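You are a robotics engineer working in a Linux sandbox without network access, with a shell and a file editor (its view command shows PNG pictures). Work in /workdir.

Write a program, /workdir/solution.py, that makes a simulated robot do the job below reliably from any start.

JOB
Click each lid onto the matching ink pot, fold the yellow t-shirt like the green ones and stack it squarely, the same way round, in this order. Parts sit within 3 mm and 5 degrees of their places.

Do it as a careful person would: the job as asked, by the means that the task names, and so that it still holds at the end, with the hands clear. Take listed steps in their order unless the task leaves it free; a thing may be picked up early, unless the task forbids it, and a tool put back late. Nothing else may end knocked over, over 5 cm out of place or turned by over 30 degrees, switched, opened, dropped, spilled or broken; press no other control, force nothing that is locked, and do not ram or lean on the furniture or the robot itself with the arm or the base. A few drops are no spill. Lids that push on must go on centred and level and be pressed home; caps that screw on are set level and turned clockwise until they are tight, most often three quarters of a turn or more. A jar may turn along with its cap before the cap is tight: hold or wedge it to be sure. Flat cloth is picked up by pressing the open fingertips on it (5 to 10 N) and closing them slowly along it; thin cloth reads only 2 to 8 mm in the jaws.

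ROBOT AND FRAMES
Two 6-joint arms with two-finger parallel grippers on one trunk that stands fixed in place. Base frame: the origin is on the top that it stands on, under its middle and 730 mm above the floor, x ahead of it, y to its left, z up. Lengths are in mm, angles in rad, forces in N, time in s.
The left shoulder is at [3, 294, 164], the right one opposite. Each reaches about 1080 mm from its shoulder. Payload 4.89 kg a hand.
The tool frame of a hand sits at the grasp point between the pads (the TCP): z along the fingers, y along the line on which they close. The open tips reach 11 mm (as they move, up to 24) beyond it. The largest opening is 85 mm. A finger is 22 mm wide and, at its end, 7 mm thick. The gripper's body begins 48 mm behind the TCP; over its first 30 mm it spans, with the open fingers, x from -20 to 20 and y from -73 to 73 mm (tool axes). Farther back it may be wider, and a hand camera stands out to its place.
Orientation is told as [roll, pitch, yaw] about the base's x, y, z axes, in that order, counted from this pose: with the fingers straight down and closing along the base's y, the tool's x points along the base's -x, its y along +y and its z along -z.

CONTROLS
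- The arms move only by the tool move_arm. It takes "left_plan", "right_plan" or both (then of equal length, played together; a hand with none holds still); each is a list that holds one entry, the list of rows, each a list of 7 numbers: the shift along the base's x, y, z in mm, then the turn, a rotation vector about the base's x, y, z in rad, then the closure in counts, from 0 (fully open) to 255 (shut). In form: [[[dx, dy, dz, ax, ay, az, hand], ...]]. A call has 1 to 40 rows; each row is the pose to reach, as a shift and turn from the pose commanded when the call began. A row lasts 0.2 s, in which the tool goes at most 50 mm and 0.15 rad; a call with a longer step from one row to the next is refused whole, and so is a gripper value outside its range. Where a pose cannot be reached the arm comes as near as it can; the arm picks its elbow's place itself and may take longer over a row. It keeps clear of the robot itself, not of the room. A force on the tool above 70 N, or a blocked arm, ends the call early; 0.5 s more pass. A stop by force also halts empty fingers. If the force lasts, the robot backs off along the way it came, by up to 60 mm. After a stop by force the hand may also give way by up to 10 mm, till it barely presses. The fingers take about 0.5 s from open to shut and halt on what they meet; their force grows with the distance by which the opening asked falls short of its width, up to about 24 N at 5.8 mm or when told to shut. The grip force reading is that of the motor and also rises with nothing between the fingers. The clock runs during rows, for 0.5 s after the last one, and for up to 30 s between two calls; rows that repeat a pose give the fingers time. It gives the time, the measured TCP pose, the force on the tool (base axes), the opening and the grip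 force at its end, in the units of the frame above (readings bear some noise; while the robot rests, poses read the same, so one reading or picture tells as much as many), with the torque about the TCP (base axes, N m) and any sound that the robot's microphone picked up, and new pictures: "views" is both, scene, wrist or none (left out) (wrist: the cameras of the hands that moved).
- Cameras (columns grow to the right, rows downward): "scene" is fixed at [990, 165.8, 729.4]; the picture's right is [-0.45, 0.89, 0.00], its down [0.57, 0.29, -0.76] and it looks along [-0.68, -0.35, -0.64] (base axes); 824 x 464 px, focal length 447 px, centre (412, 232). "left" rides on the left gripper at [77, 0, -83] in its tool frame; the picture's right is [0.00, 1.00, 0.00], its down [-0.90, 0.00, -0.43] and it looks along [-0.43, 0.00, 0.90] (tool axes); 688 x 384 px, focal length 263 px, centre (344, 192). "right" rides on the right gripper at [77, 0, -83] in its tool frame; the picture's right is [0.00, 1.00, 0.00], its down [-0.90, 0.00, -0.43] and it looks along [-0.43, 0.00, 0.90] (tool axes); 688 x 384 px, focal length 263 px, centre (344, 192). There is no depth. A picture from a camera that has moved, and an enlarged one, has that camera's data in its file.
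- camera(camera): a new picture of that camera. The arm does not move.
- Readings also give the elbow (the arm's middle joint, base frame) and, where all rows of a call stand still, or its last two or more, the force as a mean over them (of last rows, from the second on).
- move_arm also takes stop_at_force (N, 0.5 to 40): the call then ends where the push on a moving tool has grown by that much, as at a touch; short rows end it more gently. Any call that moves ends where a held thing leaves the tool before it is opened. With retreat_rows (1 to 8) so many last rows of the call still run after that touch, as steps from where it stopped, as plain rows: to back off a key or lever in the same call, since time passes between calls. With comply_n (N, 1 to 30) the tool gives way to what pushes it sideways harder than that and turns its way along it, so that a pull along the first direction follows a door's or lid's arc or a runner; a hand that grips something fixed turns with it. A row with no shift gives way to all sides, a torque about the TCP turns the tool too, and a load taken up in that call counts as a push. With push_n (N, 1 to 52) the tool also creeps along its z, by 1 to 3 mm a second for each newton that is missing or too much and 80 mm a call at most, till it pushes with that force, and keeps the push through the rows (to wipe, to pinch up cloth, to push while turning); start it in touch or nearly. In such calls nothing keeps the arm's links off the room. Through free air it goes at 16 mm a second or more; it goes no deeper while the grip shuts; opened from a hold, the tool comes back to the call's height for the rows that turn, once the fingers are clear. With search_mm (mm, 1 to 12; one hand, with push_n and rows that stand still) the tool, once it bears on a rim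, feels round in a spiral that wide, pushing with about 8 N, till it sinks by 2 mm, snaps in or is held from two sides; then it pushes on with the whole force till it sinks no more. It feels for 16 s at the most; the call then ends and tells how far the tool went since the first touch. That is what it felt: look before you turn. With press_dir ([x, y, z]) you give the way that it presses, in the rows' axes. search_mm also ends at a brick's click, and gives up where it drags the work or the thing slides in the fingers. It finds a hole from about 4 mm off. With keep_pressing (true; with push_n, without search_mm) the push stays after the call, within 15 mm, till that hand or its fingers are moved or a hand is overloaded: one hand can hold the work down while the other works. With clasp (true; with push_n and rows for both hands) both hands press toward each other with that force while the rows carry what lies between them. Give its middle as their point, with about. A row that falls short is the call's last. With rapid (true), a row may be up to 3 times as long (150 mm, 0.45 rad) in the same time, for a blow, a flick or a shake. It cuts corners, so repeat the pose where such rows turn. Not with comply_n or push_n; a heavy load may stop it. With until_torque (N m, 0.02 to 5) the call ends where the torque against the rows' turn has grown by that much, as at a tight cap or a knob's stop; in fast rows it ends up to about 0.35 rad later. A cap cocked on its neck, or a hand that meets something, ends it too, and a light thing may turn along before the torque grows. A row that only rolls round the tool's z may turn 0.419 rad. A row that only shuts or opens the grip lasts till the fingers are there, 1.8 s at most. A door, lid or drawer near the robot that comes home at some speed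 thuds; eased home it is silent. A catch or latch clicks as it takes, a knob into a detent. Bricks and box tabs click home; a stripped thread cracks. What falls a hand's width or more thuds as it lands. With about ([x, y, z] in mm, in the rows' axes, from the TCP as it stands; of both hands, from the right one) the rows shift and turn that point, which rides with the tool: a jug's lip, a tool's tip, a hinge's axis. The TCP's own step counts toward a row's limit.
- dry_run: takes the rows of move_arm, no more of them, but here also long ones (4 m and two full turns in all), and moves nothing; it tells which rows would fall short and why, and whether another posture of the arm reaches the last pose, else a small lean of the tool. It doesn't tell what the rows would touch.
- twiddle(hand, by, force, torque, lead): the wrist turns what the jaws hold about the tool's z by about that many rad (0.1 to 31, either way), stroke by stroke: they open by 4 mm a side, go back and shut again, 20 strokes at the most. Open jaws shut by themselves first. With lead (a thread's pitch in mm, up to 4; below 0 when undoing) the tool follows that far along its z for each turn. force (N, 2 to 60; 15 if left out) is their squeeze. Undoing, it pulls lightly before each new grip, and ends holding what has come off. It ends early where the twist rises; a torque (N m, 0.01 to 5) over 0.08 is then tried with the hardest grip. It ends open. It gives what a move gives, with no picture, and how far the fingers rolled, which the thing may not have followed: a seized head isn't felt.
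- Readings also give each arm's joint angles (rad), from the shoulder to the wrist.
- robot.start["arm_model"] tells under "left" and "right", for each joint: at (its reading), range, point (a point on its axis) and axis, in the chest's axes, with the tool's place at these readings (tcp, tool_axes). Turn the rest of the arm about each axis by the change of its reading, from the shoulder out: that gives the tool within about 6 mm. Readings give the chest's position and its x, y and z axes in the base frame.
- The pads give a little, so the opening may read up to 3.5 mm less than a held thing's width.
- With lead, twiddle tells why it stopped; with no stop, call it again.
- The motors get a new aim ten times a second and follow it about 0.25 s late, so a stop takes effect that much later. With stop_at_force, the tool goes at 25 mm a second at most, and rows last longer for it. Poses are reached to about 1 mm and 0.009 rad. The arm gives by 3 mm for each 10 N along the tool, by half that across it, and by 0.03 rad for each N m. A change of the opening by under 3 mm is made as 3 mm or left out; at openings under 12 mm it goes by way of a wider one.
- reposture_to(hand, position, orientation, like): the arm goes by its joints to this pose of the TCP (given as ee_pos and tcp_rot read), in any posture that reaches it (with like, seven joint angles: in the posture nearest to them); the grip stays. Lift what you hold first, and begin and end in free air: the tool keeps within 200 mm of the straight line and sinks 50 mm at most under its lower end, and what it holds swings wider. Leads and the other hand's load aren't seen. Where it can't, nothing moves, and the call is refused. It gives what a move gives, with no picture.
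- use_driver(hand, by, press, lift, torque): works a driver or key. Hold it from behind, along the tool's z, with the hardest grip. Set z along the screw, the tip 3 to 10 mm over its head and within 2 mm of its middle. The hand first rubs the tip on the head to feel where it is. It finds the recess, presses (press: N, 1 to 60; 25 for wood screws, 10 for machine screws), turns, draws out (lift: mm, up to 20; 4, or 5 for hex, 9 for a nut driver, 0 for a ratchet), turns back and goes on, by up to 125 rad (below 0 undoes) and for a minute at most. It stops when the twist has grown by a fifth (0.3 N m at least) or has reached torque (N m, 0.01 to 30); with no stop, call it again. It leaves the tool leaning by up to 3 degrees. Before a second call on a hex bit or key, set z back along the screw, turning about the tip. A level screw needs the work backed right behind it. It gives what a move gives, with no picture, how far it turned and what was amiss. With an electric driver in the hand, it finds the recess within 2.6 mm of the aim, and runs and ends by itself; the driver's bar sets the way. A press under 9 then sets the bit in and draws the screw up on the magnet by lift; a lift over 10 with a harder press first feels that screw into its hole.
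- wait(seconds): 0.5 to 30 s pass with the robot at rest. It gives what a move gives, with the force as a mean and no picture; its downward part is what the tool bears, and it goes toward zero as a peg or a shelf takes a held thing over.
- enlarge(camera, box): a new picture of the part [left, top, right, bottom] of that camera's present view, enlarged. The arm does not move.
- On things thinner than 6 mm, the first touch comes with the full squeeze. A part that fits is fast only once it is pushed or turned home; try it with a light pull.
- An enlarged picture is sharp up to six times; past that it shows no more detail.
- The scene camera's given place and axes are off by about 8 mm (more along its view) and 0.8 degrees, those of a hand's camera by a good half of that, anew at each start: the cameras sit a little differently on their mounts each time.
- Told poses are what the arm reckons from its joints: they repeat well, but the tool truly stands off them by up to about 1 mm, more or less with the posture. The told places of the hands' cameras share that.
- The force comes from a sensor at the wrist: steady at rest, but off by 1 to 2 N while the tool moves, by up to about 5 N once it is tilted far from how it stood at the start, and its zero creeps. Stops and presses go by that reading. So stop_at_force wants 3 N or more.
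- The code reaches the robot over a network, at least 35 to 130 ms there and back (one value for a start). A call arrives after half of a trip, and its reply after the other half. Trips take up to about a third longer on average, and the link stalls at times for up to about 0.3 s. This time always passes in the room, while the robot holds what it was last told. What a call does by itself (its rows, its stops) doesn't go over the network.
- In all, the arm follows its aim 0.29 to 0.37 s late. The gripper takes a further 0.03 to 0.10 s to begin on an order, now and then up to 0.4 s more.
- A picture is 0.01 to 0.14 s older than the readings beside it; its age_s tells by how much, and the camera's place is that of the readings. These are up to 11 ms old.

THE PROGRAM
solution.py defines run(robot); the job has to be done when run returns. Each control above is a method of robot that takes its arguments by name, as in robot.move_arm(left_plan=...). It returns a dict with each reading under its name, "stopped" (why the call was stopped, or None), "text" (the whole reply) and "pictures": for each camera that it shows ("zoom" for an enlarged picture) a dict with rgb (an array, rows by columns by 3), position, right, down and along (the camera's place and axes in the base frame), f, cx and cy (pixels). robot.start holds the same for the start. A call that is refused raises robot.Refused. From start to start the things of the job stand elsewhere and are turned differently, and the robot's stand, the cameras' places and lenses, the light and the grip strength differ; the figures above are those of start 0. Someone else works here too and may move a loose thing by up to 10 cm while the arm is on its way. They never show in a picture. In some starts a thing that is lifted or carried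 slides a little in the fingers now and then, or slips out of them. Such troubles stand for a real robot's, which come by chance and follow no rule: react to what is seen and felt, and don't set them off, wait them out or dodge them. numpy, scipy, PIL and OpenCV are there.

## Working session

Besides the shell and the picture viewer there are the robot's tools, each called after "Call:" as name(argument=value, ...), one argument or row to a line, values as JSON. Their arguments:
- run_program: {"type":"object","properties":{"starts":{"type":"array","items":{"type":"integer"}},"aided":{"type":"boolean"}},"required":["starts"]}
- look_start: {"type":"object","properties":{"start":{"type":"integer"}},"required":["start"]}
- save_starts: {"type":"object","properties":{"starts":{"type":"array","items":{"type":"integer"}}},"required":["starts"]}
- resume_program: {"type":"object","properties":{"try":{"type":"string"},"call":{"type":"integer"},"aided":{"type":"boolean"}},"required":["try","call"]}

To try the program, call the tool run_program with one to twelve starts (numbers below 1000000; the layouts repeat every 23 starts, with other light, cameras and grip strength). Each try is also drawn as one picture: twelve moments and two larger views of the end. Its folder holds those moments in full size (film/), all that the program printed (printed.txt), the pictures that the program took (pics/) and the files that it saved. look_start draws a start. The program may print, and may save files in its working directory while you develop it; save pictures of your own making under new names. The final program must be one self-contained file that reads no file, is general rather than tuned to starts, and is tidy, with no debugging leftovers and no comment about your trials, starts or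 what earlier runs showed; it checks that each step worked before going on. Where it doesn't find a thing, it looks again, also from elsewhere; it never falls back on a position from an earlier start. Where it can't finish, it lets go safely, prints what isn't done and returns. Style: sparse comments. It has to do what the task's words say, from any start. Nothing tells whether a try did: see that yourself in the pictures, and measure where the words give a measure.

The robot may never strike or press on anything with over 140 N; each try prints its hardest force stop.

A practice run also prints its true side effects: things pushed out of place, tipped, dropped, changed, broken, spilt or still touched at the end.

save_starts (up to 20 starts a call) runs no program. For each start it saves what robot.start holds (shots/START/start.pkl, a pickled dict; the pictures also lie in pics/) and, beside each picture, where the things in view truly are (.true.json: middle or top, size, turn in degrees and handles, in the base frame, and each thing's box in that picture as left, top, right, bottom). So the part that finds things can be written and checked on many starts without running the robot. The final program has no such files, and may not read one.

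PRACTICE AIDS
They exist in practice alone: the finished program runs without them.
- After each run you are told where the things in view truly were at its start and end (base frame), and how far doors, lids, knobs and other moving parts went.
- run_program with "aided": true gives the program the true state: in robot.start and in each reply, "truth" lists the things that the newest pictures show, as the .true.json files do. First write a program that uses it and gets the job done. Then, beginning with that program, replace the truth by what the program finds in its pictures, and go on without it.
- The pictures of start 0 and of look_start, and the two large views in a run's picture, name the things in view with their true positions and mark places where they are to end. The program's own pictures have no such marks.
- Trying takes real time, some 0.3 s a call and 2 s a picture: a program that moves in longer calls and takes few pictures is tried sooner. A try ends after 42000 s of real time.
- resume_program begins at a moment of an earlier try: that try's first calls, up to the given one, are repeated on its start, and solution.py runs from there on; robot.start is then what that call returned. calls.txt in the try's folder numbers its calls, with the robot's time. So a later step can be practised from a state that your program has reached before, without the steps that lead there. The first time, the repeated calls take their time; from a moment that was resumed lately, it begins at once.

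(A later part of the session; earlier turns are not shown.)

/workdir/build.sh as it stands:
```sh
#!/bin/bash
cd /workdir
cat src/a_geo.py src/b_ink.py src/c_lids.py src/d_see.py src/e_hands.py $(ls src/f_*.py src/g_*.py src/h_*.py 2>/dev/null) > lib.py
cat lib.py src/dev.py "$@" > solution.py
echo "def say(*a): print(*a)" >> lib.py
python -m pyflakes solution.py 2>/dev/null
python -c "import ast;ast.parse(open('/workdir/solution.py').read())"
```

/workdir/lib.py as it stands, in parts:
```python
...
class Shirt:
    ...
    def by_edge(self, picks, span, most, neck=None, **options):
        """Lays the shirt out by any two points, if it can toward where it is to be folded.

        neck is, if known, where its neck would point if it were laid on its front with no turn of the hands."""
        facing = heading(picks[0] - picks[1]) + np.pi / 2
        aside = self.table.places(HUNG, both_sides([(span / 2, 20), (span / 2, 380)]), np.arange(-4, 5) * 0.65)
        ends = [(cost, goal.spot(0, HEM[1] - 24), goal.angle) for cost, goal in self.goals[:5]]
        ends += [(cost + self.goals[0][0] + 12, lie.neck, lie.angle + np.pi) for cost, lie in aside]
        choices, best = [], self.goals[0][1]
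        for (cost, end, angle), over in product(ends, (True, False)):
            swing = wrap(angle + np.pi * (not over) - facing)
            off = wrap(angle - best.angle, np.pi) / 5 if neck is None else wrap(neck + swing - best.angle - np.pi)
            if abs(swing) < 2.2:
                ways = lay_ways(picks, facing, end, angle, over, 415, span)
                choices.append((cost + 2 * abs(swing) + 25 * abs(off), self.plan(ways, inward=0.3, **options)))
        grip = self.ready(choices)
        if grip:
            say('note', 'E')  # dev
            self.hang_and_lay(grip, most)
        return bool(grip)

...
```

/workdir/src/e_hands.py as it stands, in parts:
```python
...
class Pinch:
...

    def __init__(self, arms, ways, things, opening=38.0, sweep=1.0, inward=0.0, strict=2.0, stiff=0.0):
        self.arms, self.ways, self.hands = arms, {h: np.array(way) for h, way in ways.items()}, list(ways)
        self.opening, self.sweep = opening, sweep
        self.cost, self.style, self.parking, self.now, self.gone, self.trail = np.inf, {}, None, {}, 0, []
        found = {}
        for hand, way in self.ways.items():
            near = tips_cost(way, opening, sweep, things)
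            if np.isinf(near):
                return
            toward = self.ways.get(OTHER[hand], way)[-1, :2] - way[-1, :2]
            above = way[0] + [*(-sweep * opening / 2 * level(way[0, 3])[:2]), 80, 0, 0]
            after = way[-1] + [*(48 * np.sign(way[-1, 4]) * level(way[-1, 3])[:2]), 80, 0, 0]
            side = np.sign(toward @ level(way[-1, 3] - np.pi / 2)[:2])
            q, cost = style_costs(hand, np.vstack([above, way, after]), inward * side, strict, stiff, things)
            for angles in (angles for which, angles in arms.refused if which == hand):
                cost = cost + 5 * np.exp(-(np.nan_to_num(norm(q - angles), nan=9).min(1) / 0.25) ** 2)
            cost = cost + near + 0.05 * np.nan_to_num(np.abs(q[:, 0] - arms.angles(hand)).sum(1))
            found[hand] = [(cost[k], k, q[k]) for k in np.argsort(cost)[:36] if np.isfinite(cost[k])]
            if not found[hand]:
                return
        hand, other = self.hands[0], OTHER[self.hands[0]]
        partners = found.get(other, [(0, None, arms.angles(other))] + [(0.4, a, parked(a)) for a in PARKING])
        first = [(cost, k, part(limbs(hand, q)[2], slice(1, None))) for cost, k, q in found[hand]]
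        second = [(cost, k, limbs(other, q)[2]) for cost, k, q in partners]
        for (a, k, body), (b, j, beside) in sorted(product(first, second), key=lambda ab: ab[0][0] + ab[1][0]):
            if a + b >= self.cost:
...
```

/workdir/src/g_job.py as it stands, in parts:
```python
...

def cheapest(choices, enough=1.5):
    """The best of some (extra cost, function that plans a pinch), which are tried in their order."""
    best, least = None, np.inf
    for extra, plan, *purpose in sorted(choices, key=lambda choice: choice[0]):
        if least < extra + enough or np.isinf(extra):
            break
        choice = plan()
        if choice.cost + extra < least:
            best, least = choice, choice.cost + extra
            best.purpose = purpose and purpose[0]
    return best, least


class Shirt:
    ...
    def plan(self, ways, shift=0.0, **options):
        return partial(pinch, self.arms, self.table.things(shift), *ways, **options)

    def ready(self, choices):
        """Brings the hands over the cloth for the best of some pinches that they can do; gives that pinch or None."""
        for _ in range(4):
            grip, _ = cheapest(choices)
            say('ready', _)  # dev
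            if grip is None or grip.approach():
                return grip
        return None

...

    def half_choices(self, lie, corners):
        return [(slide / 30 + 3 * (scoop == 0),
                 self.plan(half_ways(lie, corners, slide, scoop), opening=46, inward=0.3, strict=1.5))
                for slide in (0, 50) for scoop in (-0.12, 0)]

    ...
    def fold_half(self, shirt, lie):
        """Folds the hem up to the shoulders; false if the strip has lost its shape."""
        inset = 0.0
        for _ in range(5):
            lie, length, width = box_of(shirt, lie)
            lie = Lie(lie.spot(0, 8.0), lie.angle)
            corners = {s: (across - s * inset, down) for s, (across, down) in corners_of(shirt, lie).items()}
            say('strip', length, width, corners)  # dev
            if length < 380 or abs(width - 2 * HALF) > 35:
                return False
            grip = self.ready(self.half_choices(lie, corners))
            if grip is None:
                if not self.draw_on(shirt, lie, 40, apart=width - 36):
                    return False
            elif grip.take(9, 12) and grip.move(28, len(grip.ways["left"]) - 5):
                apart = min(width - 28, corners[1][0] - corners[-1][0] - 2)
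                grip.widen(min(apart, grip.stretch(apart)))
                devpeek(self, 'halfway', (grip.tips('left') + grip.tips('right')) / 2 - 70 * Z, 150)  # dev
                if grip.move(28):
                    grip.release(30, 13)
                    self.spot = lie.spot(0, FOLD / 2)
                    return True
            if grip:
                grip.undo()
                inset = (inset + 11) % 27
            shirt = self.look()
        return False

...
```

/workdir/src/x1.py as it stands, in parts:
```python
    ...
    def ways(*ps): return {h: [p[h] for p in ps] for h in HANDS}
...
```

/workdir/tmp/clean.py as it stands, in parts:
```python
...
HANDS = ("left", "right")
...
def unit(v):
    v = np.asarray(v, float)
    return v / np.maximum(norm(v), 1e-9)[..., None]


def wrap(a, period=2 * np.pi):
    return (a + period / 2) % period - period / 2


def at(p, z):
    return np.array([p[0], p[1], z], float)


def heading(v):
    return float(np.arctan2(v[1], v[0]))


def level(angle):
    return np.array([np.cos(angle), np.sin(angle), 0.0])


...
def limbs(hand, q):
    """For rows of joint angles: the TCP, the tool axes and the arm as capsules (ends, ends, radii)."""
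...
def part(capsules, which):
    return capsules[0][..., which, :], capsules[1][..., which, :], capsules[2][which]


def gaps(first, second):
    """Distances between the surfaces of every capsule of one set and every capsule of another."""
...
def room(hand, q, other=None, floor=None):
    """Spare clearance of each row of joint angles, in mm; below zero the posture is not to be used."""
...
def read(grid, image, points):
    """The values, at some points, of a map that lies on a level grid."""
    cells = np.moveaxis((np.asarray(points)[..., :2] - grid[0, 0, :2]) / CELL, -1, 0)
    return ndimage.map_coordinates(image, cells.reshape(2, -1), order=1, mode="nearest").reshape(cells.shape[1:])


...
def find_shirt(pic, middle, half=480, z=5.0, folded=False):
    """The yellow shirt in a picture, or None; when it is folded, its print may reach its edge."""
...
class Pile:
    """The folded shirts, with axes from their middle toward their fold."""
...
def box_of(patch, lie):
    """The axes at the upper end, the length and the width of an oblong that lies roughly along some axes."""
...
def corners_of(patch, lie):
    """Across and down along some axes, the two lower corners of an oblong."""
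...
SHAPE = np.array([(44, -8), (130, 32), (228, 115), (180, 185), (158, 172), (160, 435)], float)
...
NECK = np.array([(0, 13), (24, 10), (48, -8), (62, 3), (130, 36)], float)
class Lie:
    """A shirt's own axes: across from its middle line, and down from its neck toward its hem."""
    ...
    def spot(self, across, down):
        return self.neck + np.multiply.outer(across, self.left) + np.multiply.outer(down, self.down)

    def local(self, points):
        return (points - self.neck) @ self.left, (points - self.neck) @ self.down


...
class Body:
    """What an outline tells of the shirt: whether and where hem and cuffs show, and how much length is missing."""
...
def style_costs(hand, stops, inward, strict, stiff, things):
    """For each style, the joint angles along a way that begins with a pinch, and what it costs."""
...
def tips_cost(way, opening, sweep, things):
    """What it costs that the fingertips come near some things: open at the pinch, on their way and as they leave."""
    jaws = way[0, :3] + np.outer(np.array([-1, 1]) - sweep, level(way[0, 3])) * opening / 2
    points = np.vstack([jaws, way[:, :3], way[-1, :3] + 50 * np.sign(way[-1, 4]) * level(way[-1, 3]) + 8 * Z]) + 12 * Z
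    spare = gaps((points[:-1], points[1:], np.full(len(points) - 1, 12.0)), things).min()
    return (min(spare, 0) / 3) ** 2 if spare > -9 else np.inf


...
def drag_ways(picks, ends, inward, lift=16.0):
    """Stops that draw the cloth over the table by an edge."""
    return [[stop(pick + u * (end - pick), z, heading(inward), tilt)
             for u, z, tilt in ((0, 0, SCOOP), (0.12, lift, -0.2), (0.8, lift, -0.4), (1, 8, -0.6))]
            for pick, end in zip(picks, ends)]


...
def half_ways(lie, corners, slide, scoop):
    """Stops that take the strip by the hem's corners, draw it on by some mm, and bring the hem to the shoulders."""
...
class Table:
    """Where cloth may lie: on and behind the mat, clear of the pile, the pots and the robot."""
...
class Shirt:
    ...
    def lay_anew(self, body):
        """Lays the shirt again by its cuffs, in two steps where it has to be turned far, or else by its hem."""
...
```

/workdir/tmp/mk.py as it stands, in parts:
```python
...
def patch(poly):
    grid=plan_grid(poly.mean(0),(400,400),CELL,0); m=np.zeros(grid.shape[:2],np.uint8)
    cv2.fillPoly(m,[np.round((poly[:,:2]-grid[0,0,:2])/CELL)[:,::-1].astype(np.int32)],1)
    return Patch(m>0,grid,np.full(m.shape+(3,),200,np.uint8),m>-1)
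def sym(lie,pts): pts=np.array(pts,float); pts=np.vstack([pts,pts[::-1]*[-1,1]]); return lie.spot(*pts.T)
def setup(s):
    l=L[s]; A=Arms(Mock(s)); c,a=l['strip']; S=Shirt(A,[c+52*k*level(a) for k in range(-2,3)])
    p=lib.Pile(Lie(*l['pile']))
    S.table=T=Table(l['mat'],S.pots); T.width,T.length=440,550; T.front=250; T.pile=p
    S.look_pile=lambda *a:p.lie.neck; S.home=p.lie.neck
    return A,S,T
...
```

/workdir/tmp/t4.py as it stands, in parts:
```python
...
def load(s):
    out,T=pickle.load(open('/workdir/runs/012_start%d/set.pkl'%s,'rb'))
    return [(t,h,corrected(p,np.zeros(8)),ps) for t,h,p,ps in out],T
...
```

```bash
cd /workdir && cat tmp/mock.py tmp/mk.py | cut -c1-200
```

```text
import sys; sys.path.insert(0,'/workdir')
import pickle, copy, numpy as np
import lib
from lib import *
class Mock:
    class Refused(Exception): pass
    def __init__(s, n):
        s.start = pickle.load(open('/workdir/shots/%d/start.pkl' % n, 'rb')); s.now = {k: v for k, v in s.start.items() if k != 'pictures'}
        s.now['text'] = ''; s.now['stopped'] = None; s.calls = 0; s.minroom = 999
    def move_arm(s, left_plan=None, right_plan=None, **o):
        s.now = dict(s.now); s.calls += 1
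        for h, plan in (('left', left_plan), ('right', right_plan)):
            if not plan: continue
            rows = np.array(plan[0]); rows = rows[:max(1, int(0.72 * len(rows)))] if 'stop_at_force' in o else rows; s.now['stopped'] = 'force' if 'stop_at_force' in o else None; p0 = np.array(s.now[h
            full = np.vstack([np.zeros(7), rows]); R = turn(full[:, 3:6])
            assert norm(np.diff(full[:, :3], axis=0)).max() < 50.01 * (3 if o.get('rapid') else 1), 'step'
            assert norm(rotvec(R[1:] @ R[:-1].transpose(0, 2, 1))).max() < 0.1501 * (3 if o.get('rapid') else 1), 'spin'
            p = p0 + rows[-1, :3]; r = turn(rows[-1, 3:6]) @ r0
            if 'push_n' in o: p = p - [0, 0, 7]
            q = joints(h, p, r)
            assert np.isfinite(q).all(), 'reach'
            s.now[h + '_ee_pos'] = p; s.now[h + '_tcp_rot'] = Rotation.from_matrix(r @ DOWN).as_euler('xyz')
            s.now[h + '_joint angles'] = np.insert(q, 2, 0); s.now[h + '_grip_width'] = max(4.0, 85 * (1 - rows[-1, 6] / 255))
            n = len(rows)
        s.now['time_s'] += 0.2 * n + 0.6
        return s.now
    def lens(s, h):
        p, r = np.array(s.now[h + '_ee_pos']), tool(*s.now[h + '_tcp_rot'][::-1])
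        return {"position": p + r @ CAM_AT, "right": r[:, 1], "along": r @ [-np.sin(CAM_TILT), 0, np.cos(CAM_TILT)],
                "down": r @ [-np.cos(CAM_TILT), 0, -np.sin(CAM_TILT)], "f": 263.0, "cx": 344.0, "cy": 192.0, "rgb": np.zeros((384, 688, 3), np.uint8)}
    def camera(s, camera):
        return {'pictures': {camera: s.start['pictures']['scene'] if camera == 'scene' else s.lens(camera)}}
if __name__ == '__main__':
    import time
    for n in (2, 12):
        R = Mock(n); A = Arms(R)
        for spot, d, rad in (([300, -600, 0], 420, 130), ([500, -205, 0], 570, 230), ([400, -205, 0], 570, 230)):
            t = time.time(); h = A.view(np.array(spot, float), d, radius=rad); pic = A.picture(h); m = covered(A, h, pic)
            print(h, pic['position'].round(), R.now['time_s'], m.mean(), time.time() - t)
    pic = A.picture('scene'); A = Arms(Mock(12)); m = covered(A, 'scene', pic)
    im = pic['rgb'][..., ::-1].copy(); im[m > 0] //= 2; cv2.imwrite('a.png', im)
from pl import *
import lib, time
from types import SimpleNamespace as NS
np.set_printoptions(precision=0,suppress=True,linewidth=200)
T0=time.time(); 
lib.odd=lambda r:''
lib.RELAY=True; lib.collar_of=lambda s,l:l.neck
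for k in 'devpeek devtruth devpile'.split(): setattr(lib,k,lambda *a:0)
lib.devpair=lambda s,p:p
ST=[0]
def say(*a):
    ST[0]=a[0]=='moves' or ST[0] and a[0]!='goals'
    if a[0]=='ready': print('%.1f'%a[1],end=' ',flush=True)
    elif a[0]=='pinch' and ST[0]: print([a[1][h][0][1:].tolist() for h in HANDS],end=' ')
    elif a[0]=='span': print('span',round(a[1]),end=' ')
    elif a[0]=='draw': print('draw',round(a[1]),end=' ')
    elif a[0]=='moves': print(a[0],*[np.round(x,1) if np.ndim(x)==0 else np.array(x)[:,:2].ravel() for x in a[1:] if x is not None],end=' ')
    elif a[0]=='goals': print(' '.join('%s@%s/%d'%x for x in a[1][:4]))
lib.say=say
_mv=Mock.move_arm
Mock.move_arm=lambda s,stop_at_force=None,**k:_mv(s,**k)
Mock.dry_run=lambda s,**k:{'text':''}
def patch(poly):
    grid=plan_grid(poly.mean(0),(400,400),CELL,0); m=np.zeros(grid.shape[:2],np.uint8)
    cv2.fillPoly(m,[np.round((poly[:,:2]-grid[0,0,:2])/CELL)[:,::-1].astype(np.int32)],1)
    return Patch(m>0,grid,np.full(m.shape+(3,),200,np.uint8),m>-1)
def sym(lie,pts): pts=np.array(pts,float); pts=np.vstack([pts,pts[::-1]*[-1,1]]); return lie.spot(*pts.T)
def setup(s):
    l=L[s]; A=Arms(Mock(s)); c,a=l['strip']; S=Shirt(A,[c+52*k*level(a) for k in range(-2,3)])
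    p=lib.Pile(Lie(*l['pile']))
    S.table=T=Table(l['mat'],S.pots); T.width,T.length=440,550; T.front=250; T.pile=p
    S.look_pile=lambda *a:p.lie.neck; S.home=p.lie.neck
    return A,S,T
if __name__=='__main__':
  for s in eval(sys.argv[1]):
    A,S,T=setup(s); ax=T.axes; t0=time.time()
    print('==',s,ax.neck[:2],end=' ')
    try:
        S.choose_goals(); print('  t%.0f'%(time.time()-t0),end=' ')
        oc=np.array(L[s]['oc']); heap=at(L[s]['heap'],0)
        e=unit(at(oc[3]-oc[2],0)); tip=heap+100*e
        print('fetch',end=' '); S.fetch(NS(middle=heap),tip,e); goal=S.fetched
        b=goal+300*unit(heap-120*e-goal); picks=[goal,b]
        def lookT(*a,**k):
            end=np.mean(S.held,0); ang=heading(S.held[0]-S.held[1])+np.pi/2; B=-30
            S.Tl=Lie(end-B*level(ang),ang); print('T',S.Tl.neck[:2],end=' ')
            return patch(sym(S.Tl,[(0,0), (235, B), (235, B+45), (160, B+75), (160, 250), (0, 250)]))
        S.look=lookT
        print('cuffs',end=' '); S.by_cuffs(picks,447)
        hem=(A.pos('left')+A.pos('right'))/2-25*S.Tl.down
        lie=Lie(hem-435*S.Tl.down,S.Tl.angle); print('lie',lie.neck[:2],np.degrees(wrap(lie.angle-ax.angle)).round(),end=' ')
        NK=[*NECK[:4],*SHAPE[1:]]; body=Body(patch(sym(lie,NK)))
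        if S.flatten(body,0): lie=Lie((A.pos('left')+A.pos('right'))/2+(45-45)*lie.down+20*lie.down,lie.angle); print('->',lie.neck[:2],end=' ')
        body=Body(patch(sym(lie,NK))); strip=sym(lie,[(0,4),(44,-8),(96,15),(96,435)])
        half=np.vstack([sym(lie,[(0,4),*SHAPE])[:7],strip[4:]]); bd=[(0,4),(44,-8),(96,15),(96,222)]
        seq=[half,strip,sym(lie,bd)]; off=[25,0]
        S.look=lambda *a,**k: patch(seq.pop(0) if seq else sym(Lie(T.pile.lie.spot(off.pop(0),-107),T.pile.lie.angle),bd))
        print('sides',end=' '); sh=S.fold_sides(body); print('half',end=' '); S.fold_half(sh,lie); print('mis',S.stack(lie),end=' '); S.stacked=None; S.return_pile()
    except Exception as e: print('FAIL',repr(e)[:80],end=' ')
    print('t%.0f sim%.0f'%(time.time()-t0,A.last['time_s']))
```

```bash
cd /workdir && sed -i 's/self.draw_on(shirt, lie, 40, apart=width - 36)/self.draw_on(lie, lie, shirt, 40, apart=width - 36)/' src/g_job.py && ./build.sh src/xdev.py && cd tmp && cat pl.py | head -20 && cat > h1.py <<'EOF'
from mk import *
import pickle
lib.say=lambda *a:0
A,S,T=setup(226%23)
T=S.table=Table((np.array([473.4,-246.4,0]),np.pi/2,510,442),S.pots); T.front=253; T.pile=lib.Pile(Lie([559,-629,0],np.radians(5)))
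print(T.axes.neck,T.axes.angle, np.array(S.pots))
pic,t=pickle.load(open('../runs/054_start226/v_08side.pkl','rb'))
sh=find_shirt(pic,np.array([441,-195,0.]))
lie,length,width=box_of(sh,Lie([631,-193,0],np.pi)); lie=Lie(lie.spot(0,8.),lie.angle); c=corners_of(sh,lie)
print(lie.neck,np.degrees(lie.angle),c)
for fw in (0,20,40,80):
    l=Lie(lie.spot(0,-fw),lie.angle)
    print(fw,[round(cheapest(S.half_choices(l,{s:(s*h,c[s][1]) for s in (1,-1)}))[1],1) for h in (60,66,70,74,78,82,90)])
for apart in (120,132,145):
    picks=np.array([lie.spot(u,30) for u in (apart/2,-apart/2)])
    print(apart,S.plan(drag_ways(picks,picks-40*lie.down,lie.down),inward=0.2,strict=1.0)().cost)
EOF
python h1.py
```

```text
from mock import *
import time
L=pickle.load(open('layouts.pkl','rb'))
class OldPile: pass
def table(s):
    l=L[s]; p=OldPile(); p.lie=Lie(*l['pile']); p.width,p.length=189,229
    c,a=l['strip']; return Table(l['mat'],p,[c+52*k*level(a) for k in range(-2,3)])
A=Arms(Mock(2))
def steps(lie):
    cuffs={s:lie.spot(s*200,110) for s in (1,-1)}
    out=[pinch(A,*sleeve_ways(lie,cuffs)).cost]
    out+=[pinch(A,*side_ways(lie,s,lie.spot(s*CUFF[0],CUFF[1]),lie.spot(s*HEM[0],HEM[1]),93)).cost for s in (1,-1)]
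    out+=[pinch(A,*half_ways(lie,435,93,c),inward=0.3).cost for c in (0,1)]
    picks=[lie.spot(s*144,200.) for s in (1,-1)]
    w=lay_ways(picks,lie.angle,lie.spot(0,405.),lie.angle,True,405,288)
    out.append(pinch(A,*[x[3:] for x in w],inward=0.3).cost)
    return out
if __name__=='__main__':
  for s in eval(sys.argv[1]):
    T=table(s); t=time.time()
[ 473. -246.    0.] 0.0 [[495.  94.  21.]
 [444.  85.  21.]
 [393.  76.  21.]
 [342.  67.  21.]
 [291.  58.  21.]]
[ 634. -198.    0.] 178.19759189302437 {1: (np.float64(74.33252726596037), np.float64(420.76778720245915)), -1: (np.float64(-74.16138749169004), np.float64(412.23352877852204))}
0 [inf, np.float64(10.2), inf, inf, np.float64(4.6), np.float64(3.1), np.float64(2.4)]
20 [inf, np.float64(7.7), np.float64(6.4), np.float64(6.1), np.float64(4.7), np.float64(7.4), np.float64(3.6)]
40 [inf, np.float64(7.4), np.float64(5.8), np.float64(5.1), np.float64(5.0), np.float64(5.4), np.float64(3.7)]
80 [np.float64(5.4), np.float64(4.4), np.float64(2.8), np.float64(2.1), np.float64(2.0), np.float64(2.1), np.float64(2.2)]
120 1.505835165663166
132 1.2937879649822566
145 1.2942203247275814
```

```bash
cd /workdir && python - <<'EOF'
import re
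p='src/e_hands.py'; s=open(p).read()
s=s.replace("inward=0.0, strict=2.0, stiff=0.0):","inward=0.0, strict=2.0, stiff=0.0, styles=36):").replace("np.argsort(cost)[:36]","np.argsort(cost)[:styles]")
open(p,'w').write(s)
p='src/g_job.py'; s=open(p).read()
s=s.replace("""    def half_choices(self, lie, corners):
        return [(slide / 30 + 3 * (scoop == 0),
                 self.plan(half_ways(lie, corners, slide, scoop), opening=46, inward=0.3, strict=1.5))""","""    def half_choices(self, lie, corners, **options):
        return [(slide / 30 + 3 * (scoop == 0),
                 self.plan(half_ways(lie, corners, slide, scoop), opening=46, inward=0.3, strict=1.5, **options))""")
s=s.replace("grip = self.ready(self.half_choices(lie, corners))","grip = self.ready(self.half_choices(lie, corners, styles=90))")
open(p,'w').write(s)
EOF
./build.sh src/xdev.py; cd tmp; sed -i 's/for s in (1,-1)}))\[1\],1) for h/for s in (1,-1)},styles=90))[1],1) for h/' h1.py; time python h1.py
```

```text
[ 473. -246.    0.] 0.0 [[495.  94.  21.]
 [444.  85.  21.]
 [393.  76.  21.]
 [342.  67.  21.]
 [291.  58.  21.]]
[ 634. -198.    0.] 178.19759189302437 {1: (np.float64(74.33252726596037), np.float64(420.76778720245915)), -1: (np.float64(-74.16138749169004), np.float64(412.23352877852204))}
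0 [np.float64(9.9), np.float64(7.5), np.float64(5.5), np.float64(4.4), np.float64(3.9), np.float64(3.1), np.float64(2.4)]
20 [np.float64(8.2), np.float64(7.1), np.float64(5.5), np.float64(4.4), np.float64(4.0), np.float64(3.4), np.float64(3.3)]
40 [np.float64(7.2), np.float64(6.8), np.float64(5.5), np.float64(4.4), np.float64(4.0), np.float64(3.8), np.float64(3.7)]
80 [np.float64(5.2), np.float64(3.8), np.float64(2.8), np.float64(2.1), np.float64(2.0), np.float64(2.1), np.float64(2.2)]
120 1.505835165663166
132 1.2937879649822566
145 1.2942203247275814
real	4m24.449s
user	4m23.783s
sys	0m0.776s
```

```bash
cd /workdir && grep -n "look 3[1-9]\|look 4[0-3]\|ready\|body\|dry" runs/054_start217/log.txt | sed -n '/look 31/,/look 43/p' | cut -c1-230; grep goals runs/054_start217/log.txt
```

```text
183:[5703] look 31 spread t=920 0.0 {'top_z': 19.0, 'own_corners': [[197.0, 46.0, 9.0], [111.0, -238.0, 13.0], [400.0, -415.0, 7.0], [514.0, 46.0, 3.0]], 'lies_open': 0.96, 'neck': [552.0, -205.0, 2.0]}
184:[5703] body 1.0 [4. 4.] 3820.0 [250. 238.] 143920.0 [ 559.7 -205.1] -15
185:[5703] ready inf
186:[5704] ready 93.64623373611616
194:[6010] look 33 spread t=969 64.0 {'top_z': 30.0, 'own_corners': [[285.0, -53.0, 8.0], [445.0, -297.0, 4.0], [284.0, -532.0, 12.0], [-16.0, -150.0, 8.0]], 'lies_open': 0.73, 'neck': [207.0, -287.0, 6.0]}
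195:[6013] look 34 spread t=971 0.0 {'top_z': 30.0, 'own_corners': [[285.0, -53.0, 8.0], [445.0, -297.0, 4.0], [284.0, -532.0, 12.0], [-16.0, -150.0, 8.0]], 'lies_open': 0.73, 'neck': [207.0, -287.0, 6.0]}
196:[6013] body 0.97 [112.  16.] 0.0 [249. 246.] 106420.0 [  28.6 -426.5] -143
197:[6017] ready inf
198:[6019] ready inf
199:[6022] ready 95.4931802149418
207:[6332] look 36 spread t=1022 56.0 {'top_z': 25.0, 'own_corners': [[179.0, -10.0, 18.0], [140.0, -308.0, 18.0], [466.0, -422.0, 15.0], [478.0, 11.0, 2.0]], 'lies_open': 0.92, 'neck': [568.0, -206.0, 3.0]}
208:[6334] look 37 spread t=1024 0.0 {'top_z': 25.0, 'own_corners': [[179.0, -10.0, 18.0], [140.0, -308.0, 18.0], [466.0, -422.0, 15.0], [478.0, 11.0, 2.0]], 'lies_open': 0.92, 'neck': [568.0, -206.0, 3.0]}
209:[6334] body 1.0 [5. 4.] 4348.0 [225. 223.] 137204.0 [ 575.9 -212.4] -7
210:[6334] ready inf
211:[6336] ready 94.2781113431226
219:[6700] look 39 spread t=1072 72.0 {'top_z': 26.0, 'own_corners': [[261.0, -38.0, 2.0], [447.0, -278.0, 2.0], [279.0, -538.0, 17.0], [-22.0, -166.0, 10.0]], 'lies_open': 0.75, 'neck': [202.0, -300.0, 6.0]}
220:[6712] look 40 spread t=1084 0.0 {'top_z': 26.0, 'own_corners': [[261.0, -38.0, 2.0], [447.0, -278.0, 2.0], [279.0, -538.0, 17.0], [-22.0, -166.0, 10.0]], 'lies_open': 0.75, 'neck': [202.0, -300.0, 6.0]}
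221:[6713] body 1.0 [111.  16.] 4.0 [245. 253.] 109684.0 [  28.1 -439.9] -139
222:[6716] ready inf
223:[6718] ready inf
224:[6719] ready 48.231122208089026
232:[7211] look 42 spread t=1145 76.0 {'top_z': 27.0, 'own_corners': [[402.0, -481.0, 17.0], [559.0, -223.0, 21.0], [291.0, 5.0, 8.0], [200.0, -352.0, 1.0]], 'lies_open': 0.88, 'neck': [134.0, -131.0, 2.0]}
233:[7223] look 43 spread t=1156 0.0 {'top_z': 27.0, 'own_corners': [[402.0, -481.0, 17.0], [559.0, -223.0, 21.0], [291.0, 5.0, 8.0], [200.0, -352.0, 1.0]], 'lies_open': 0.88, 'neck': [134.0, -131.0, 2.0]}
[715] goals [(np.float64(15.8), array([ 541.7, -221.7]), 166), (np.float64(15.8), array([ 591.7, -221.4]), 166), (np.float64(16.3), array([ 595.9, -208.2]), 173), (np.float64(17.9), array([ 584.9, -274. ]), 159), (np.float64(19.8), array([ 534.9, -274.3]), 159), (np.float64(26.6), array([ 597.3, -194.7]), 180), (np.float64(65.6), array([ 545.9, -198.5]), 173), (np.float64(65.7), array([ 595.8, -181.1]), 187), (np.float64(66.0), array([ 607.6, -244.6]), 180), (np.float64(66.6), array([ 596.1, -231.1]), 187)]
```

```bash
cd /workdir/tmp && cat > h2.py <<'EOF'
from mk import *
import pickle
lib.say=lambda *a:0
A,S,T=setup(217%23)
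T=S.table=Table((np.array([374.5,-265.9,0]),np.pi/2,558,448),S.pots); T.front=257; T.pile=lib.Pile(Lie([473,-608,0],np.radians(2)))
S.goals=[(c,Lie([x,y,0],np.radians(a))) for c,x,y,a in [(15.8,541.7,-221.7,166),(15.8,591.7,-221.4,166),(16.3,595.9,-208.2,173),(17.9,584.9,-274,159),(19.8,534.9,-274.3,159),(26.6,597.3,-194.7,180)]]
def ready(choices):
    for st in (36,90):
        t=time.time()
        ch=[(c[0],partial(c[1],styles=st),k) for k,c in enumerate(choices)]
        g,least=cheapest(ch)
        if g:
            w=list(g.ways.values())[0]
            print('   styles',st,'n',len(choices),'least %.1f own %.1f swing %.2f'%(least,g.cost,w[-1,3]-w[0,3]),'over',w[-1,4]>0,'t%.0f'%(time.time()-t))
        else: print('   styles',st,'n',len(choices),'none t%.0f'%(time.time()-t))
S.ready=ready
for n in sys.argv[1:]:
    pic,t=pickle.load(open('../runs/054_start217/v_%sspread.pkl'%n,'rb'))
    sh=find_shirt(pic,np.array(t[0]['centre'])); b=Body(sh); print(n); S.lay_anew(b)
EOF
(python h2.py 31 34 > o1.txt 2>&1 &) ; python h2.py 37 40 49; sleep 5; cat o1.txt
```

```text
37
   styles 36 n 0 none t0
   styles 90 n 0 none t0
   styles 36 n 26 least 93.9 own 3.2 swing 0.70 over False t1
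   styles 90 n 26 least 93.9 own 3.2 swing 0.70 over False t1
   styles 36 n 26 least 97.1 own 5.8 swing -0.00 over False t2
   styles 90 n 26 least 97.1 own 5.8 swing -0.00 over False t2
40
   styles 36 n 36 none t3
   styles 90 n 36 none t3
   styles 36 n 28 none t1
   styles 90 n 28 none t1
   styles 36 n 28 least 47.6 own 4.7 swing 1.92 over True t0
   styles 90 n 28 least 47.6 own 4.7 swing 1.92 over True t1
49
   styles 36 n 54 least 17.7 own 1.9 swing 0.33 over True t1
   styles 90 n 54 least 17.7 own 1.9 swing 0.33 over True t1
   styles 36 n 23 none t4
   styles 90 n 23 none t4
   styles 36 n 26 least 23.4 own 7.5 swing -0.04 over False t1
   styles 90 n 26 least 23.4 own 7.5 swing -0.04 over False t1
31
   styles 36 n 0 none t0
   styles 90 n 0 none t0
   styles 36 n 24 least 93.5 own 3.2 swing 0.90 over False t1
   styles 90 n 24 least 93.5 own 3.2 swing 0.90 over False t1
   styles 36 n 26 least 97.1 own 4.1 swing 0.11 over False t2
   styles 90 n 26 least 97.1 own 4.1 swing 0.11 over False t3
34
   styles 36 n 36 none t3
   styles 90 n 36 none t3
   styles 36 n 28 none t1
   styles 90 n 28 none t1
   styles 36 n 26 least 94.2 own 3.5 swing -0.68 over True t2
   styles 90 n 26 least 94.2 own 3.5 swing -0.68 over True t3
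```

```bash
cd /workdir/tmp && sed -i 's/if abs(swing) < 2.2:/if abs(swing) < 2.9:/' ../lib.py && cat > h3.py <<'EOF'
import sys; args=sys.argv[1:]; sys.argv=sys.argv[:1]
from h2 import *
def ready(choices):
    out=[]
    for c in sorted(choices,key=lambda c:c[0]):
        w=np.array(c[1].args[2]); g=c[1](styles=90)
        out.append('%.0f:%+.1f%s=%.0f'%(c[0],w[-1,3]-w[0,3],'o' if w[-1,4]>0 else 'n',g.cost))
    print('  ',' '.join(out))
S.ready=ready; S.by_cuffs=lambda *a:False
for n in args:
    pic,t=pickle.load(open('../runs/054_start217/v_%sspread.pkl'%n,'rb'))
    sh=find_shirt(pic,np.array(t[0]['centre'])); b=Body(sh); print(n,b.hem); S.lay_anew(b)
EOF
(python h3.py 31 34 > o1.txt 2>&1 &) ; python h3.py 37 40; sleep 5; cat o1.txt
```

```text
37 {1: array([ 137., -311.,    0.]), -1: array([173., -11.,   0.])}
   28:+2.8o=inf 30:+2.8o=inf 50:+2.7n=inf 52:+2.7n=inf 57:-2.5n=inf 58:-2.4o=inf 64:+1.9o=inf 65:+2.0n=inf 66:+1.9o=inf 66:+1.9o=inf 66:+2.0n=inf 76:-1.8o=inf 76:-1.8o=inf 79:+1.4n=inf 79:+1.4n=inf 87:-1.2n=inf 88:-1.2n=inf 88:-1.2n=inf 91:+0.7n=3 92:-1.1o=inf 93:-0.3n=inf 93:-1.1o=inf 93:-0.1n=inf 94:-0.2n=inf 94:-0.2n=inf 95:+0.6o=inf 95:-0.3n=inf 107:+0.1n=inf 107:+0.1n=inf 107:-0.5o=inf 108:+0.1n=inf 109:-0.5o=inf
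   26:+2.9o=inf 28:+2.9o=inf 45:+2.7n=inf 46:+2.7n=inf 58:-2.5n=inf 59:-2.4o=inf 60:+2.1n=inf 60:+2.0o=inf 61:+2.0o=inf 61:+2.1n=inf 61:+2.0o=inf 75:+1.4n=inf 75:-1.7o=inf 76:+1.4n=inf 77:-1.7o=inf 85:-1.2n=inf 86:-1.2n=inf 86:-1.2n=inf 89:+0.8n=inf 90:-1.1o=16 91:-0.0n=6 91:-1.1o=inf 93:+0.7o=inf 94:-0.1n=8 94:-0.1n=6 94:-0.2n=inf 96:-0.2n=9 104:+0.1n=inf 105:+0.1n=inf 105:-0.4o=4 105:+0.1n=inf 106:-0.4o=4
40 {1: array([256., -45.,   0.]), -1: array([ 450., -281.,    0.])}
   21:+2.2o=inf 21:+2.2o=inf 24:+2.1o=inf 25:+2.3o=inf 26:+2.1o=inf 45:+2.4o=inf 45:+2.4o=inf 46:+2.4o=inf 47:+1.9n=inf 48:+1.9n=inf 61:+1.1o=inf 62:+1.3n=inf 62:+1.1o=inf 63:+1.1o=inf 63:+1.3n=inf 75:+0.6n=inf 76:+0.6n=inf 79:-2.5o=inf 80:-2.5o=inf 88:-0.0n=inf 90:-2.0n=inf 91:-2.0n=inf 91:-2.0n=inf 92:-0.2o=inf 93:-0.8n=inf 95:-1.9o=inf 96:-0.9n=inf 96:-0.9n=inf 96:-1.1n=inf 96:-1.9o=inf 98:-1.1n=inf 106:-0.7n=inf 107:-0.7n=inf 107:-0.7n=inf 111:-1.2o=inf 112:-1.2o=inf
   21:+2.2n=inf 21:+2.2n=inf 24:+2.1n=inf 25:+2.3n=inf 26:+2.1n=inf 43:+1.9o=5 44:+2.5n=inf 44:+1.9o=8 44:+2.5n=inf 45:+2.5n=inf 58:+1.3o=inf 58:+1.2n=inf 59:+1.2n=inf 59:+1.3o=inf 59:+1.2n=inf 73:+0.6o=inf 74:+0.6o=inf 77:-2.5n=inf 79:-2.5n=inf 87:-0.0o=inf 87:-2.0o=inf 88:-2.0o=inf 88:-2.0o=inf 91:-0.1n=inf 92:-1.9n=15 92:-0.8o=3 93:-1.9n=inf 95:-0.9o=6 95:-0.9o=4 96:-1.1o=inf 98:-1.1o=7 104:-0.7o=inf 105:-0.7o=inf 106:-0.7o=inf 107:-1.2n=2 108:-1.2n=2
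31 {1: array([ 110., -244.,    0.]), -1: array([180.,  50.,   0.])}
   44:-2.9o=inf 45:-2.9o=inf 46:-2.9o=inf 50:+2.9n=inf 51:+2.9n=inf 57:-2.3n=inf 58:-2.2o=inf 64:+2.1o=inf 65:+2.2n=inf 65:+2.1o=inf 65:+2.1o=inf 66:+2.2n=inf 76:-1.6o=inf 77:-1.6o=inf 78:+1.6n=inf 79:+1.6n=inf 87:-1.0n=inf 88:-1.0n=inf 88:-1.0n=inf 90:+0.9n=3 92:+0.1n=inf 93:-0.9o=inf 93:-0.1n=inf 93:-0.9o=inf 94:+0.0n=inf 94:+0.0n=inf 94:+0.8o=inf 95:-0.1n=inf 106:+0.3n=inf 107:+0.3n=inf 107:+0.3n=inf 108:-0.3o=inf 109:-0.3o=inf
   47:+2.8n=inf 48:+2.8n=inf 56:-2.4n=inf 57:-2.3o=inf 62:+2.2n=inf 62:+2.1o=inf 63:+2.1o=inf 63:+2.2n=inf 63:+2.1o=inf 73:-1.6o=inf 75:-1.6o=inf 77:+1.5n=inf 78:+1.5n=inf 84:-1.1n=inf 85:-1.1n=inf 85:-1.1n=inf 89:-1.0o=14 90:-1.0o=inf 90:+0.9n=inf 93:-0.1n=inf 93:+0.1n=4 93:-0.0n=6 93:-0.0n=5 94:+0.8o=inf 95:-0.1n=7 103:-0.3o=2 105:-0.3o=3 106:+0.2n=inf 106:+0.2n=inf 107:+0.2n=inf
34 {1: array([289., -47.,   0.]), -1: array([ 451., -299.,    0.])}
   20:+2.2o=inf 20:+2.2o=inf 24:+2.4o=inf 25:+2.1o=inf 27:+2.1o=inf 44:+2.5o=inf 44:+2.5o=inf 45:+2.5o=inf 48:+1.9n=inf 49:+1.9n=inf 62:+1.2o=inf 62:+1.3n=inf 63:+1.2o=inf 63:+1.2o=inf 63:+1.3n=inf 76:+0.6n=inf 77:+0.6n=inf 78:-2.5o=inf 79:-2.5o=inf 88:-0.0n=inf 89:-2.0n=inf 90:-2.0n=inf 91:-2.0n=inf 92:-0.1o=inf 93:-0.8n=inf 95:-1.8o=inf 95:-1.0n=inf 96:-1.8o=inf 96:-0.9n=inf 96:-0.9n=inf 97:-1.0n=inf 107:-0.7n=inf 107:-0.7n=inf 108:-0.7n=inf 110:-1.2o=inf 111:-1.2o=inf
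   23:+2.3n=inf 23:+2.3n=inf 23:+2.2n=inf 25:+2.2n=inf 27:+2.5n=inf 42:+2.0o=inf 43:+2.0o=inf 45:+2.6n=inf 46:+2.6n=inf 47:+2.6n=inf 57:+1.4o=inf 57:+1.3n=inf 58:+1.3n=inf 58:+1.4o=inf 58:+1.3n=inf 72:+0.7o=inf 73:+0.7o=inf 78:-2.4n=inf 80:-2.4n=inf 85:+0.1o=inf 89:-1.9o=inf 89:-0.0n=inf 90:-1.9o=inf 90:-1.9o=inf 91:-0.7o=3 94:-0.8o=6 94:-0.8o=4 94:-1.8n=15 95:-1.8n=inf 98:-0.9o=inf 100:-0.9o=7 103:-0.6o=inf 104:-0.6o=inf 104:-0.6o=inf 108:-1.1n=2 110:-1.1n=2
```

```bash
cd /workdir/tmp && cat > h4.py <<'EOF'
import sys; args=sys.argv[1:]; sys.argv=sys.argv[:1]
from h2 import *
def diag(c):
    A_,things,*ways=c[1].args
    for order in (HANDS,HANDS[::-1]):
        res=[]; Q={}
        for h,way in zip(order,ways):
            way=np.array(way); above=way[0]+[0,0,80,0,0]; after=way[-1]+[*(48*np.sign(way[-1,4])*level(way[-1,3])[:2]),80,0,0]
            st=np.vstack([above,way,after]); q,cost=style_costs(h,st,0,2,0,things)
            r=room(h,q.reshape(-1,6)).reshape(len(q),-1)
            res.append('%s n=%d tips%.0f stepbest %s'%(h,np.isfinite(cost).sum(),tips_cost(way,44,1,things),r.max(0)[::2].astype(int)))
            Q[h]=q[np.argsort(cost)[:40]][np.isfinite(np.sort(cost)[:40])]
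        print('     ',' | '.join(res))
        if all(len(v) for v in Q.values()):
            g=np.array([gaps(part(limbs('left',a)[2],slice(1,None)),limbs('right',b)[2]).min((1,2))-24 for a in Q['left'] for b in Q['right']])
            print('       pair best',g[g.min(1).argmax()].astype(int))
def ready(choices):
    for c in sorted(choices,key=lambda c:c[0]):
        w=np.array(c[1].args[2]); sw=w[-1,3]-w[0,3]
        if 1<sw<2.05:
            w2=np.array(c[1].args[3])
            print('%.0f:%+.1f%s'%(c[0],sw,'o' if w[-1,4]>0 else 'n'),w[[0,2,3,-1],:2].ravel(),w2[[0,2,3,-1],:2].ravel()); diag(c)
S.ready=ready; S.by_cuffs=lambda *a:False
for n in args:
    pic,t=pickle.load(open('../runs/054_start217/v_%sspread.pkl'%n,'rb'))
    sh=find_shirt(pic,np.array(t[0]['centre'])); b=Body(sh); b.has_cuffs=n=='31'; b.has_hem=n!='31'; print(n,b.hem); S.lay_anew(b)
EOF
python h4.py 34 31 | cut -c1-220
```

```text
34 {1: array([289., -47.,   0.]), -1: array([ 451., -299.,    0.])}
42:+2.0o [ 278.  -78.  101. -136.    6. -167.  388. -444.] [ 418. -302.  305. -134.  111.    8.  534. -200.]
      left n=3 tips0 stepbest [106  52 110 124  39  54  69 106  56  54 100] | right n=92 tips0 stepbest [122  52 139 119  69  88 106 132 138  64 134]
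       pair best [ 34  34  34  16  -5 -51 -55 -77 -71 -61 -89 -86 -82 -76 -70 -55 -44 -28 -18 -18 -18]
      right n=56 tips0 stepbest [130  52 148 120  97  97  95  92  72  64 126] | left n=17 tips0 stepbest [ 55  51  74 115  70  98 122 155 135  64 134]
       pair best [  0   0   2  -2  -6  -6   8  -7  20  54  91  91  91  91  91  91  91 102 116 116 116]
43:+2.0o [ 278.  -78.   76. -131.  -44. -157.  338. -434.] [ 418. -302.  280. -129.   61.   18.  484. -190.]
      left n=0 tips0 stepbest [106  52 110 107  11  24  41  74  47  43  94] | right n=34 tips0 stepbest [122  52 139 119  23  57  76 112 138  64 128]
      right n=26 tips0 stepbest [130  52 148 107  97 102 104  87  51  60 113] | left n=5 tips0 stepbest [ 55  51  74 121  23  57  76 133 140  64 134]
       pair best [-33 -33 -33 -19  -6 -16  13 -17  -5  27  60  60  60  60  60  60  60  60  60  60  60]
57:+1.4o [ 278.  -78.  185.  -62.  120.  -34.  257. -485.] [ 418. -302.  378. -125.  310.   41.  521. -380.]
      left n=7 tips0 stepbest [106  52 110 120  85  56  84 137  37  27  38] | right n=91 tips0 stepbest [122  52 139 126 132 131 131 130 128  64 128]
       pair best [ 99 101 110  98  81  42  20  -4  -4  21  50  50  50  45  39  21  22  51  51  42  35]
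      right n=30 tips0 stepbest [130  52 148 140  85  56  84 128  31  48  90] | left n=13 tips0 stepbest [ 55  51  74 106 138 135 142 151 153  49  55]
       pair best [ -5  -4   0 -14 -15 -16  -9 -23 -20  16  55  55  55  55  55  55  55  57  59  59  59]
57:+1.3n [ 278.  -78.  304. -301.  352. -514.  188.  -72.] [ 418. -302.  494. -375.  549. -459.  462.    4.]
      left n=0 tips0 stepbest [ 106   52  110   78 -999 -999 -999    8  132   63   93] | right n=90 tips0 stepbest [122  52 139 109 129 143 129 125 115  64 128]
      right n=68 tips0 stepbest [130  52 148 107 106  95  81  89 106  64  93] | left n=0 tips0 stepbest [  55   51   74   22 -999 -999 -999   31  157   64  128]
58:+1.3n [ 278.  -78.  279. -301.  302. -514.  138.  -72.] [ 418. -302.  469. -375.  499. -459.  412.    4.]
      left n=0 tips0 stepbest [ 106   52  110   77 -999 -999 -999   34  127   54   46] | right n=94 tips0 stepbest [122  52 139 109 130 129 129 121 116  64 128]
      right n=48 tips0 stepbest [130  52 148 107  87  80  67  77  92  54  46] | left n=0 tips0 stepbest [  55   51   74   22 -999 -999 -999   42  158   64  128]
58:+1.4o [ 278.  -78.  185.  -87.  120.  -84.  257. -535.] [ 418. -302.  378. -150.  310.   -9.  521. -430.]
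      left n=0 tips0 stepbest [ 106   52  110  120  105   86  112  138   25   27 -999] | right n=87 tips0 stepbest [122  52 139 124 131 130 130 130 139  64 128]
      right n=25 tips0 stepbest [130  52 148 136 105  86 107 112  24  48 106] | left n=0 tips0 stepbest [  55   51   74  102  145  141  147  143  126   49 -999]
58:+1.3n [ 278.  -78.  304. -326.  352. -564.  188. -122.] [ 418. -302.  494. -400.  549. -509.  462.  -46.]
      left n=0 tips0 stepbest [ 106   52  110   69 -999 -999 -999 -999  102   63  106] | right n=104 tips0 stepbest [122  52 139 108 140 149 138 129 119  64 128]
      right n=63 tips0 stepbest [130  52 148 107 122 132 100  77  88  64 107] | left n=0 tips0 stepbest [  55   51   74   10 -999 -999 -999 -999  159   64  130]
31 {1: array([ 110., -244.,    0.]), -1: array([180.,  50.,   0.])}
78:+1.6n [ 395. -396.  548. -217.  638.   16.  550. -448.] [ 507.   33.  364.  101.  284.  114.  120. -328.]
      left n=7 tips0 stepbest [ 76  42  76 127 110 110 108 103  89  48  44] | right n=0 tips0 stepbest [122  52 160 160 152 152 152 159  63 -28 -66]
      right n=36 tips0 stepbest [103  52 113 149 118 119 120 133 130  64 128] | left n=0 tips0 stepbest [131  52 159 161 116 115 119 127 105   0 -32]
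79:+1.6n [ 395. -396.  523. -217.  588.   16.  500. -448.] [ 507.   33.  339.  101.  234.  114.   70. -328.]
      left n=4 tips0 stepbest [ 76  42  76 131 114 109 113 111  98  48  16] | right n=0 tips0 stepbest [122  52 160 160 152 153 158 126  59 -37 -79]
      right n=40 tips0 stepbest [103  52 113 149 134 119 134 137 130  64 119] | left n=0 tips0 stepbest [131  52 159 155 116 116 120 126  85 -20 -53]
```

```bash
cd /workdir && python - <<'EOF'
p='src/g_job.py'; s=open(p).read()
s=s.replace("""    def half_choices(self, lie, corners, **options):
        return [(slide / 30 + 3 * (scoop == 0),
                 self.plan(half_ways(lie, corners, slide, scoop), opening=46, inward=0.3, strict=1.5, **options))""","""    def half_choices(self, lie, corners):
        return [(slide / 30 + 3 * (scoop == 0),
                 self.plan(half_ways(lie, corners, slide, scoop), opening=46, inward=0.3, strict=1.5))""")
s=s.replace("self.half_choices(lie, corners, styles=90)","self.half_choices(lie, corners)")
s=s.replace("def cheapest(choices, enough=1.5):","def cheapest(choices, enough=1.5, **options):").replace("choice = plan()\n","choice = plan(**options)\n")
s=s.replace("grip, _ = cheapest(choices)\n","grip, _ = cheapest(choices, styles=90)\n")
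open(p,'w').write(s)
EOF
./build.sh src/xdev.py; cd tmp; cat > h5.py <<'EOF'
from mk import *
import glob,re
lib.say=lambda *a:0
def load(k):
    fs=[f for f in sorted(glob.glob('../runs/0[45]*_start*/log.txt')) if int(re.search(r'start(\d+)',f).group(1))%23==k and '] goals [' in open(f).read()]
    txt=open(fs[-1]).read(); num=lambda l:[float(x) for x in re.findall(r'-?\d+\.?\d*(?:e-?\d+)?',l.replace('float64',''))]
    tb=num(re.search(r'\] table (.*)',txt).group(1)); g=np.array(num(re.search(r'\] goals (.*)',txt).group(1))).reshape(-1,4)
    A,S,T0=setup(k)
    T=S.table=Table((np.array(tb[:3]),np.radians(tb[3])+np.pi/2,tb[4],tb[5]),S.pots); T.front=tb[6]+np.clip(tb[7]-tb[6],10,60); T.pile=T0.pile
    S.goals=[(c,Lie([x,y,0],np.radians(a)+T.axes.angle)) for c,x,y,a in g]
    return A,S,T
NK=[*NECK[:4],*SHAPE[1:]]
def sim(k,face_down,turn0,n=6):
    A,S,T=load(k); g=S.goals[0][1]
    lie=Lie(g.spot(0,215)-215*level(g.angle+turn0),g.angle+turn0); got=[]
    def ready(choices):
        grip,least=cheapest(choices,styles=90)
        if grip: got.append((grip,least)); raise StopIteration
    S.ready=ready; out=[]
    for i in range(n):
        out.append('%s%+.0f'%('D' if face_down else 'U',np.degrees(wrap(lie.angle-T.axes.angle-np.pi))))
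        if face_down and lie.down@T.axes.down<-0.8: return ' '.join(out)+' OK'
        b=Body(patch(sym(lie,NK))); b.shows_print=not face_down
        try:
            S.lay_anew(b); return ' '.join(out)+' NONE'
        except (StopIteration,RuntimeError): pass
        grip,least=got[-1]; w=[x for x in grip.ways.values()]
        p0=np.array([at(x[0],0) for x in w]); p1=np.array([at(x[-1],0) for x in w]); d=unit(at(np.mean([x[-1]-x[4] for x in w],0),0))
        ac,dn=lie.local(p0); hem=dn.mean()>250
        down=d if hem else -d
        new=Lie(p1.mean(0)-dn.mean()*down,heading(down))
        if np.sign(new.local(p1)[0][0])!=np.sign(ac[0]): face_down=not face_down
        if grip.purpose: new=grip.purpose
        lie=new; out.append('%s%.0f'%('h' if hem else 'c',least))
    return ' '.join(out)+' LOOP'
if __name__=='__main__':
    for k in eval(sys.argv[1]):
        t=time.time(); print(k,sim(k,False,0.0),'t%.0f'%(time.time()-t),flush=True)
EOF
(timeout 560 python h5.py "range(0,23,2)" > o1.txt 2>&1 &) ; timeout 560 python h5.py "range(1,23,2)"; sleep 15; cat o1.txt
```

```text
1 U+0 c67 D-68 c17 D+0 OK t6
3 U-7 c96 D-143 c108 D-143 c108 D-143 c108 D-143 c108 D-143 c108 LOOP t26
5 U+0 c79 U-68 c17 D+0 OK t27
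7 U-7 c85 U+68 c9 D+0 OK t3
9 U+0 c87 D-143 h61 U+112 c12 D+0 OK t15
11 U+0 c68 D-68 c17 D+0 OK t5
13 U+0 c89 D-143 h84 D+112 c20 D+0 OK t52
15 U+7 c64 D-68 c9 D+0 OK t5
17 U+0 c65 D-68 c24 D-7 OK t6
19 U+0 c68 D-68 c17 D+0 OK t6
21 U+0 c89 D-143 h61 U+112 c12 D+7 OK t15
0 U-14 c93 D-143 h53 U+149 h21 D-14 OK t29
2 U+0 c87 D-143 h65 U+112 c9 D+0 OK t10
4 U+0 c84 D-106 c82 D-106 c82 D-106 c82 D-106 c82 D-106 c82 LOOP t39
6 U+0 c68 D-68 c23 D+0 OK t8
8 U+0 c87 D-143 h82 U+74 c12 D+0 OK t20
10 U-14 c93 D-143 h54 U+149 h22 D-14 OK t38
12 U+0 c67 D-68 c16 D+0 OK t6
14 U+0 c88 D-143 c22 D-14 OK t5
16 U+0 c62 D-68 c5 D+0 OK t7
```

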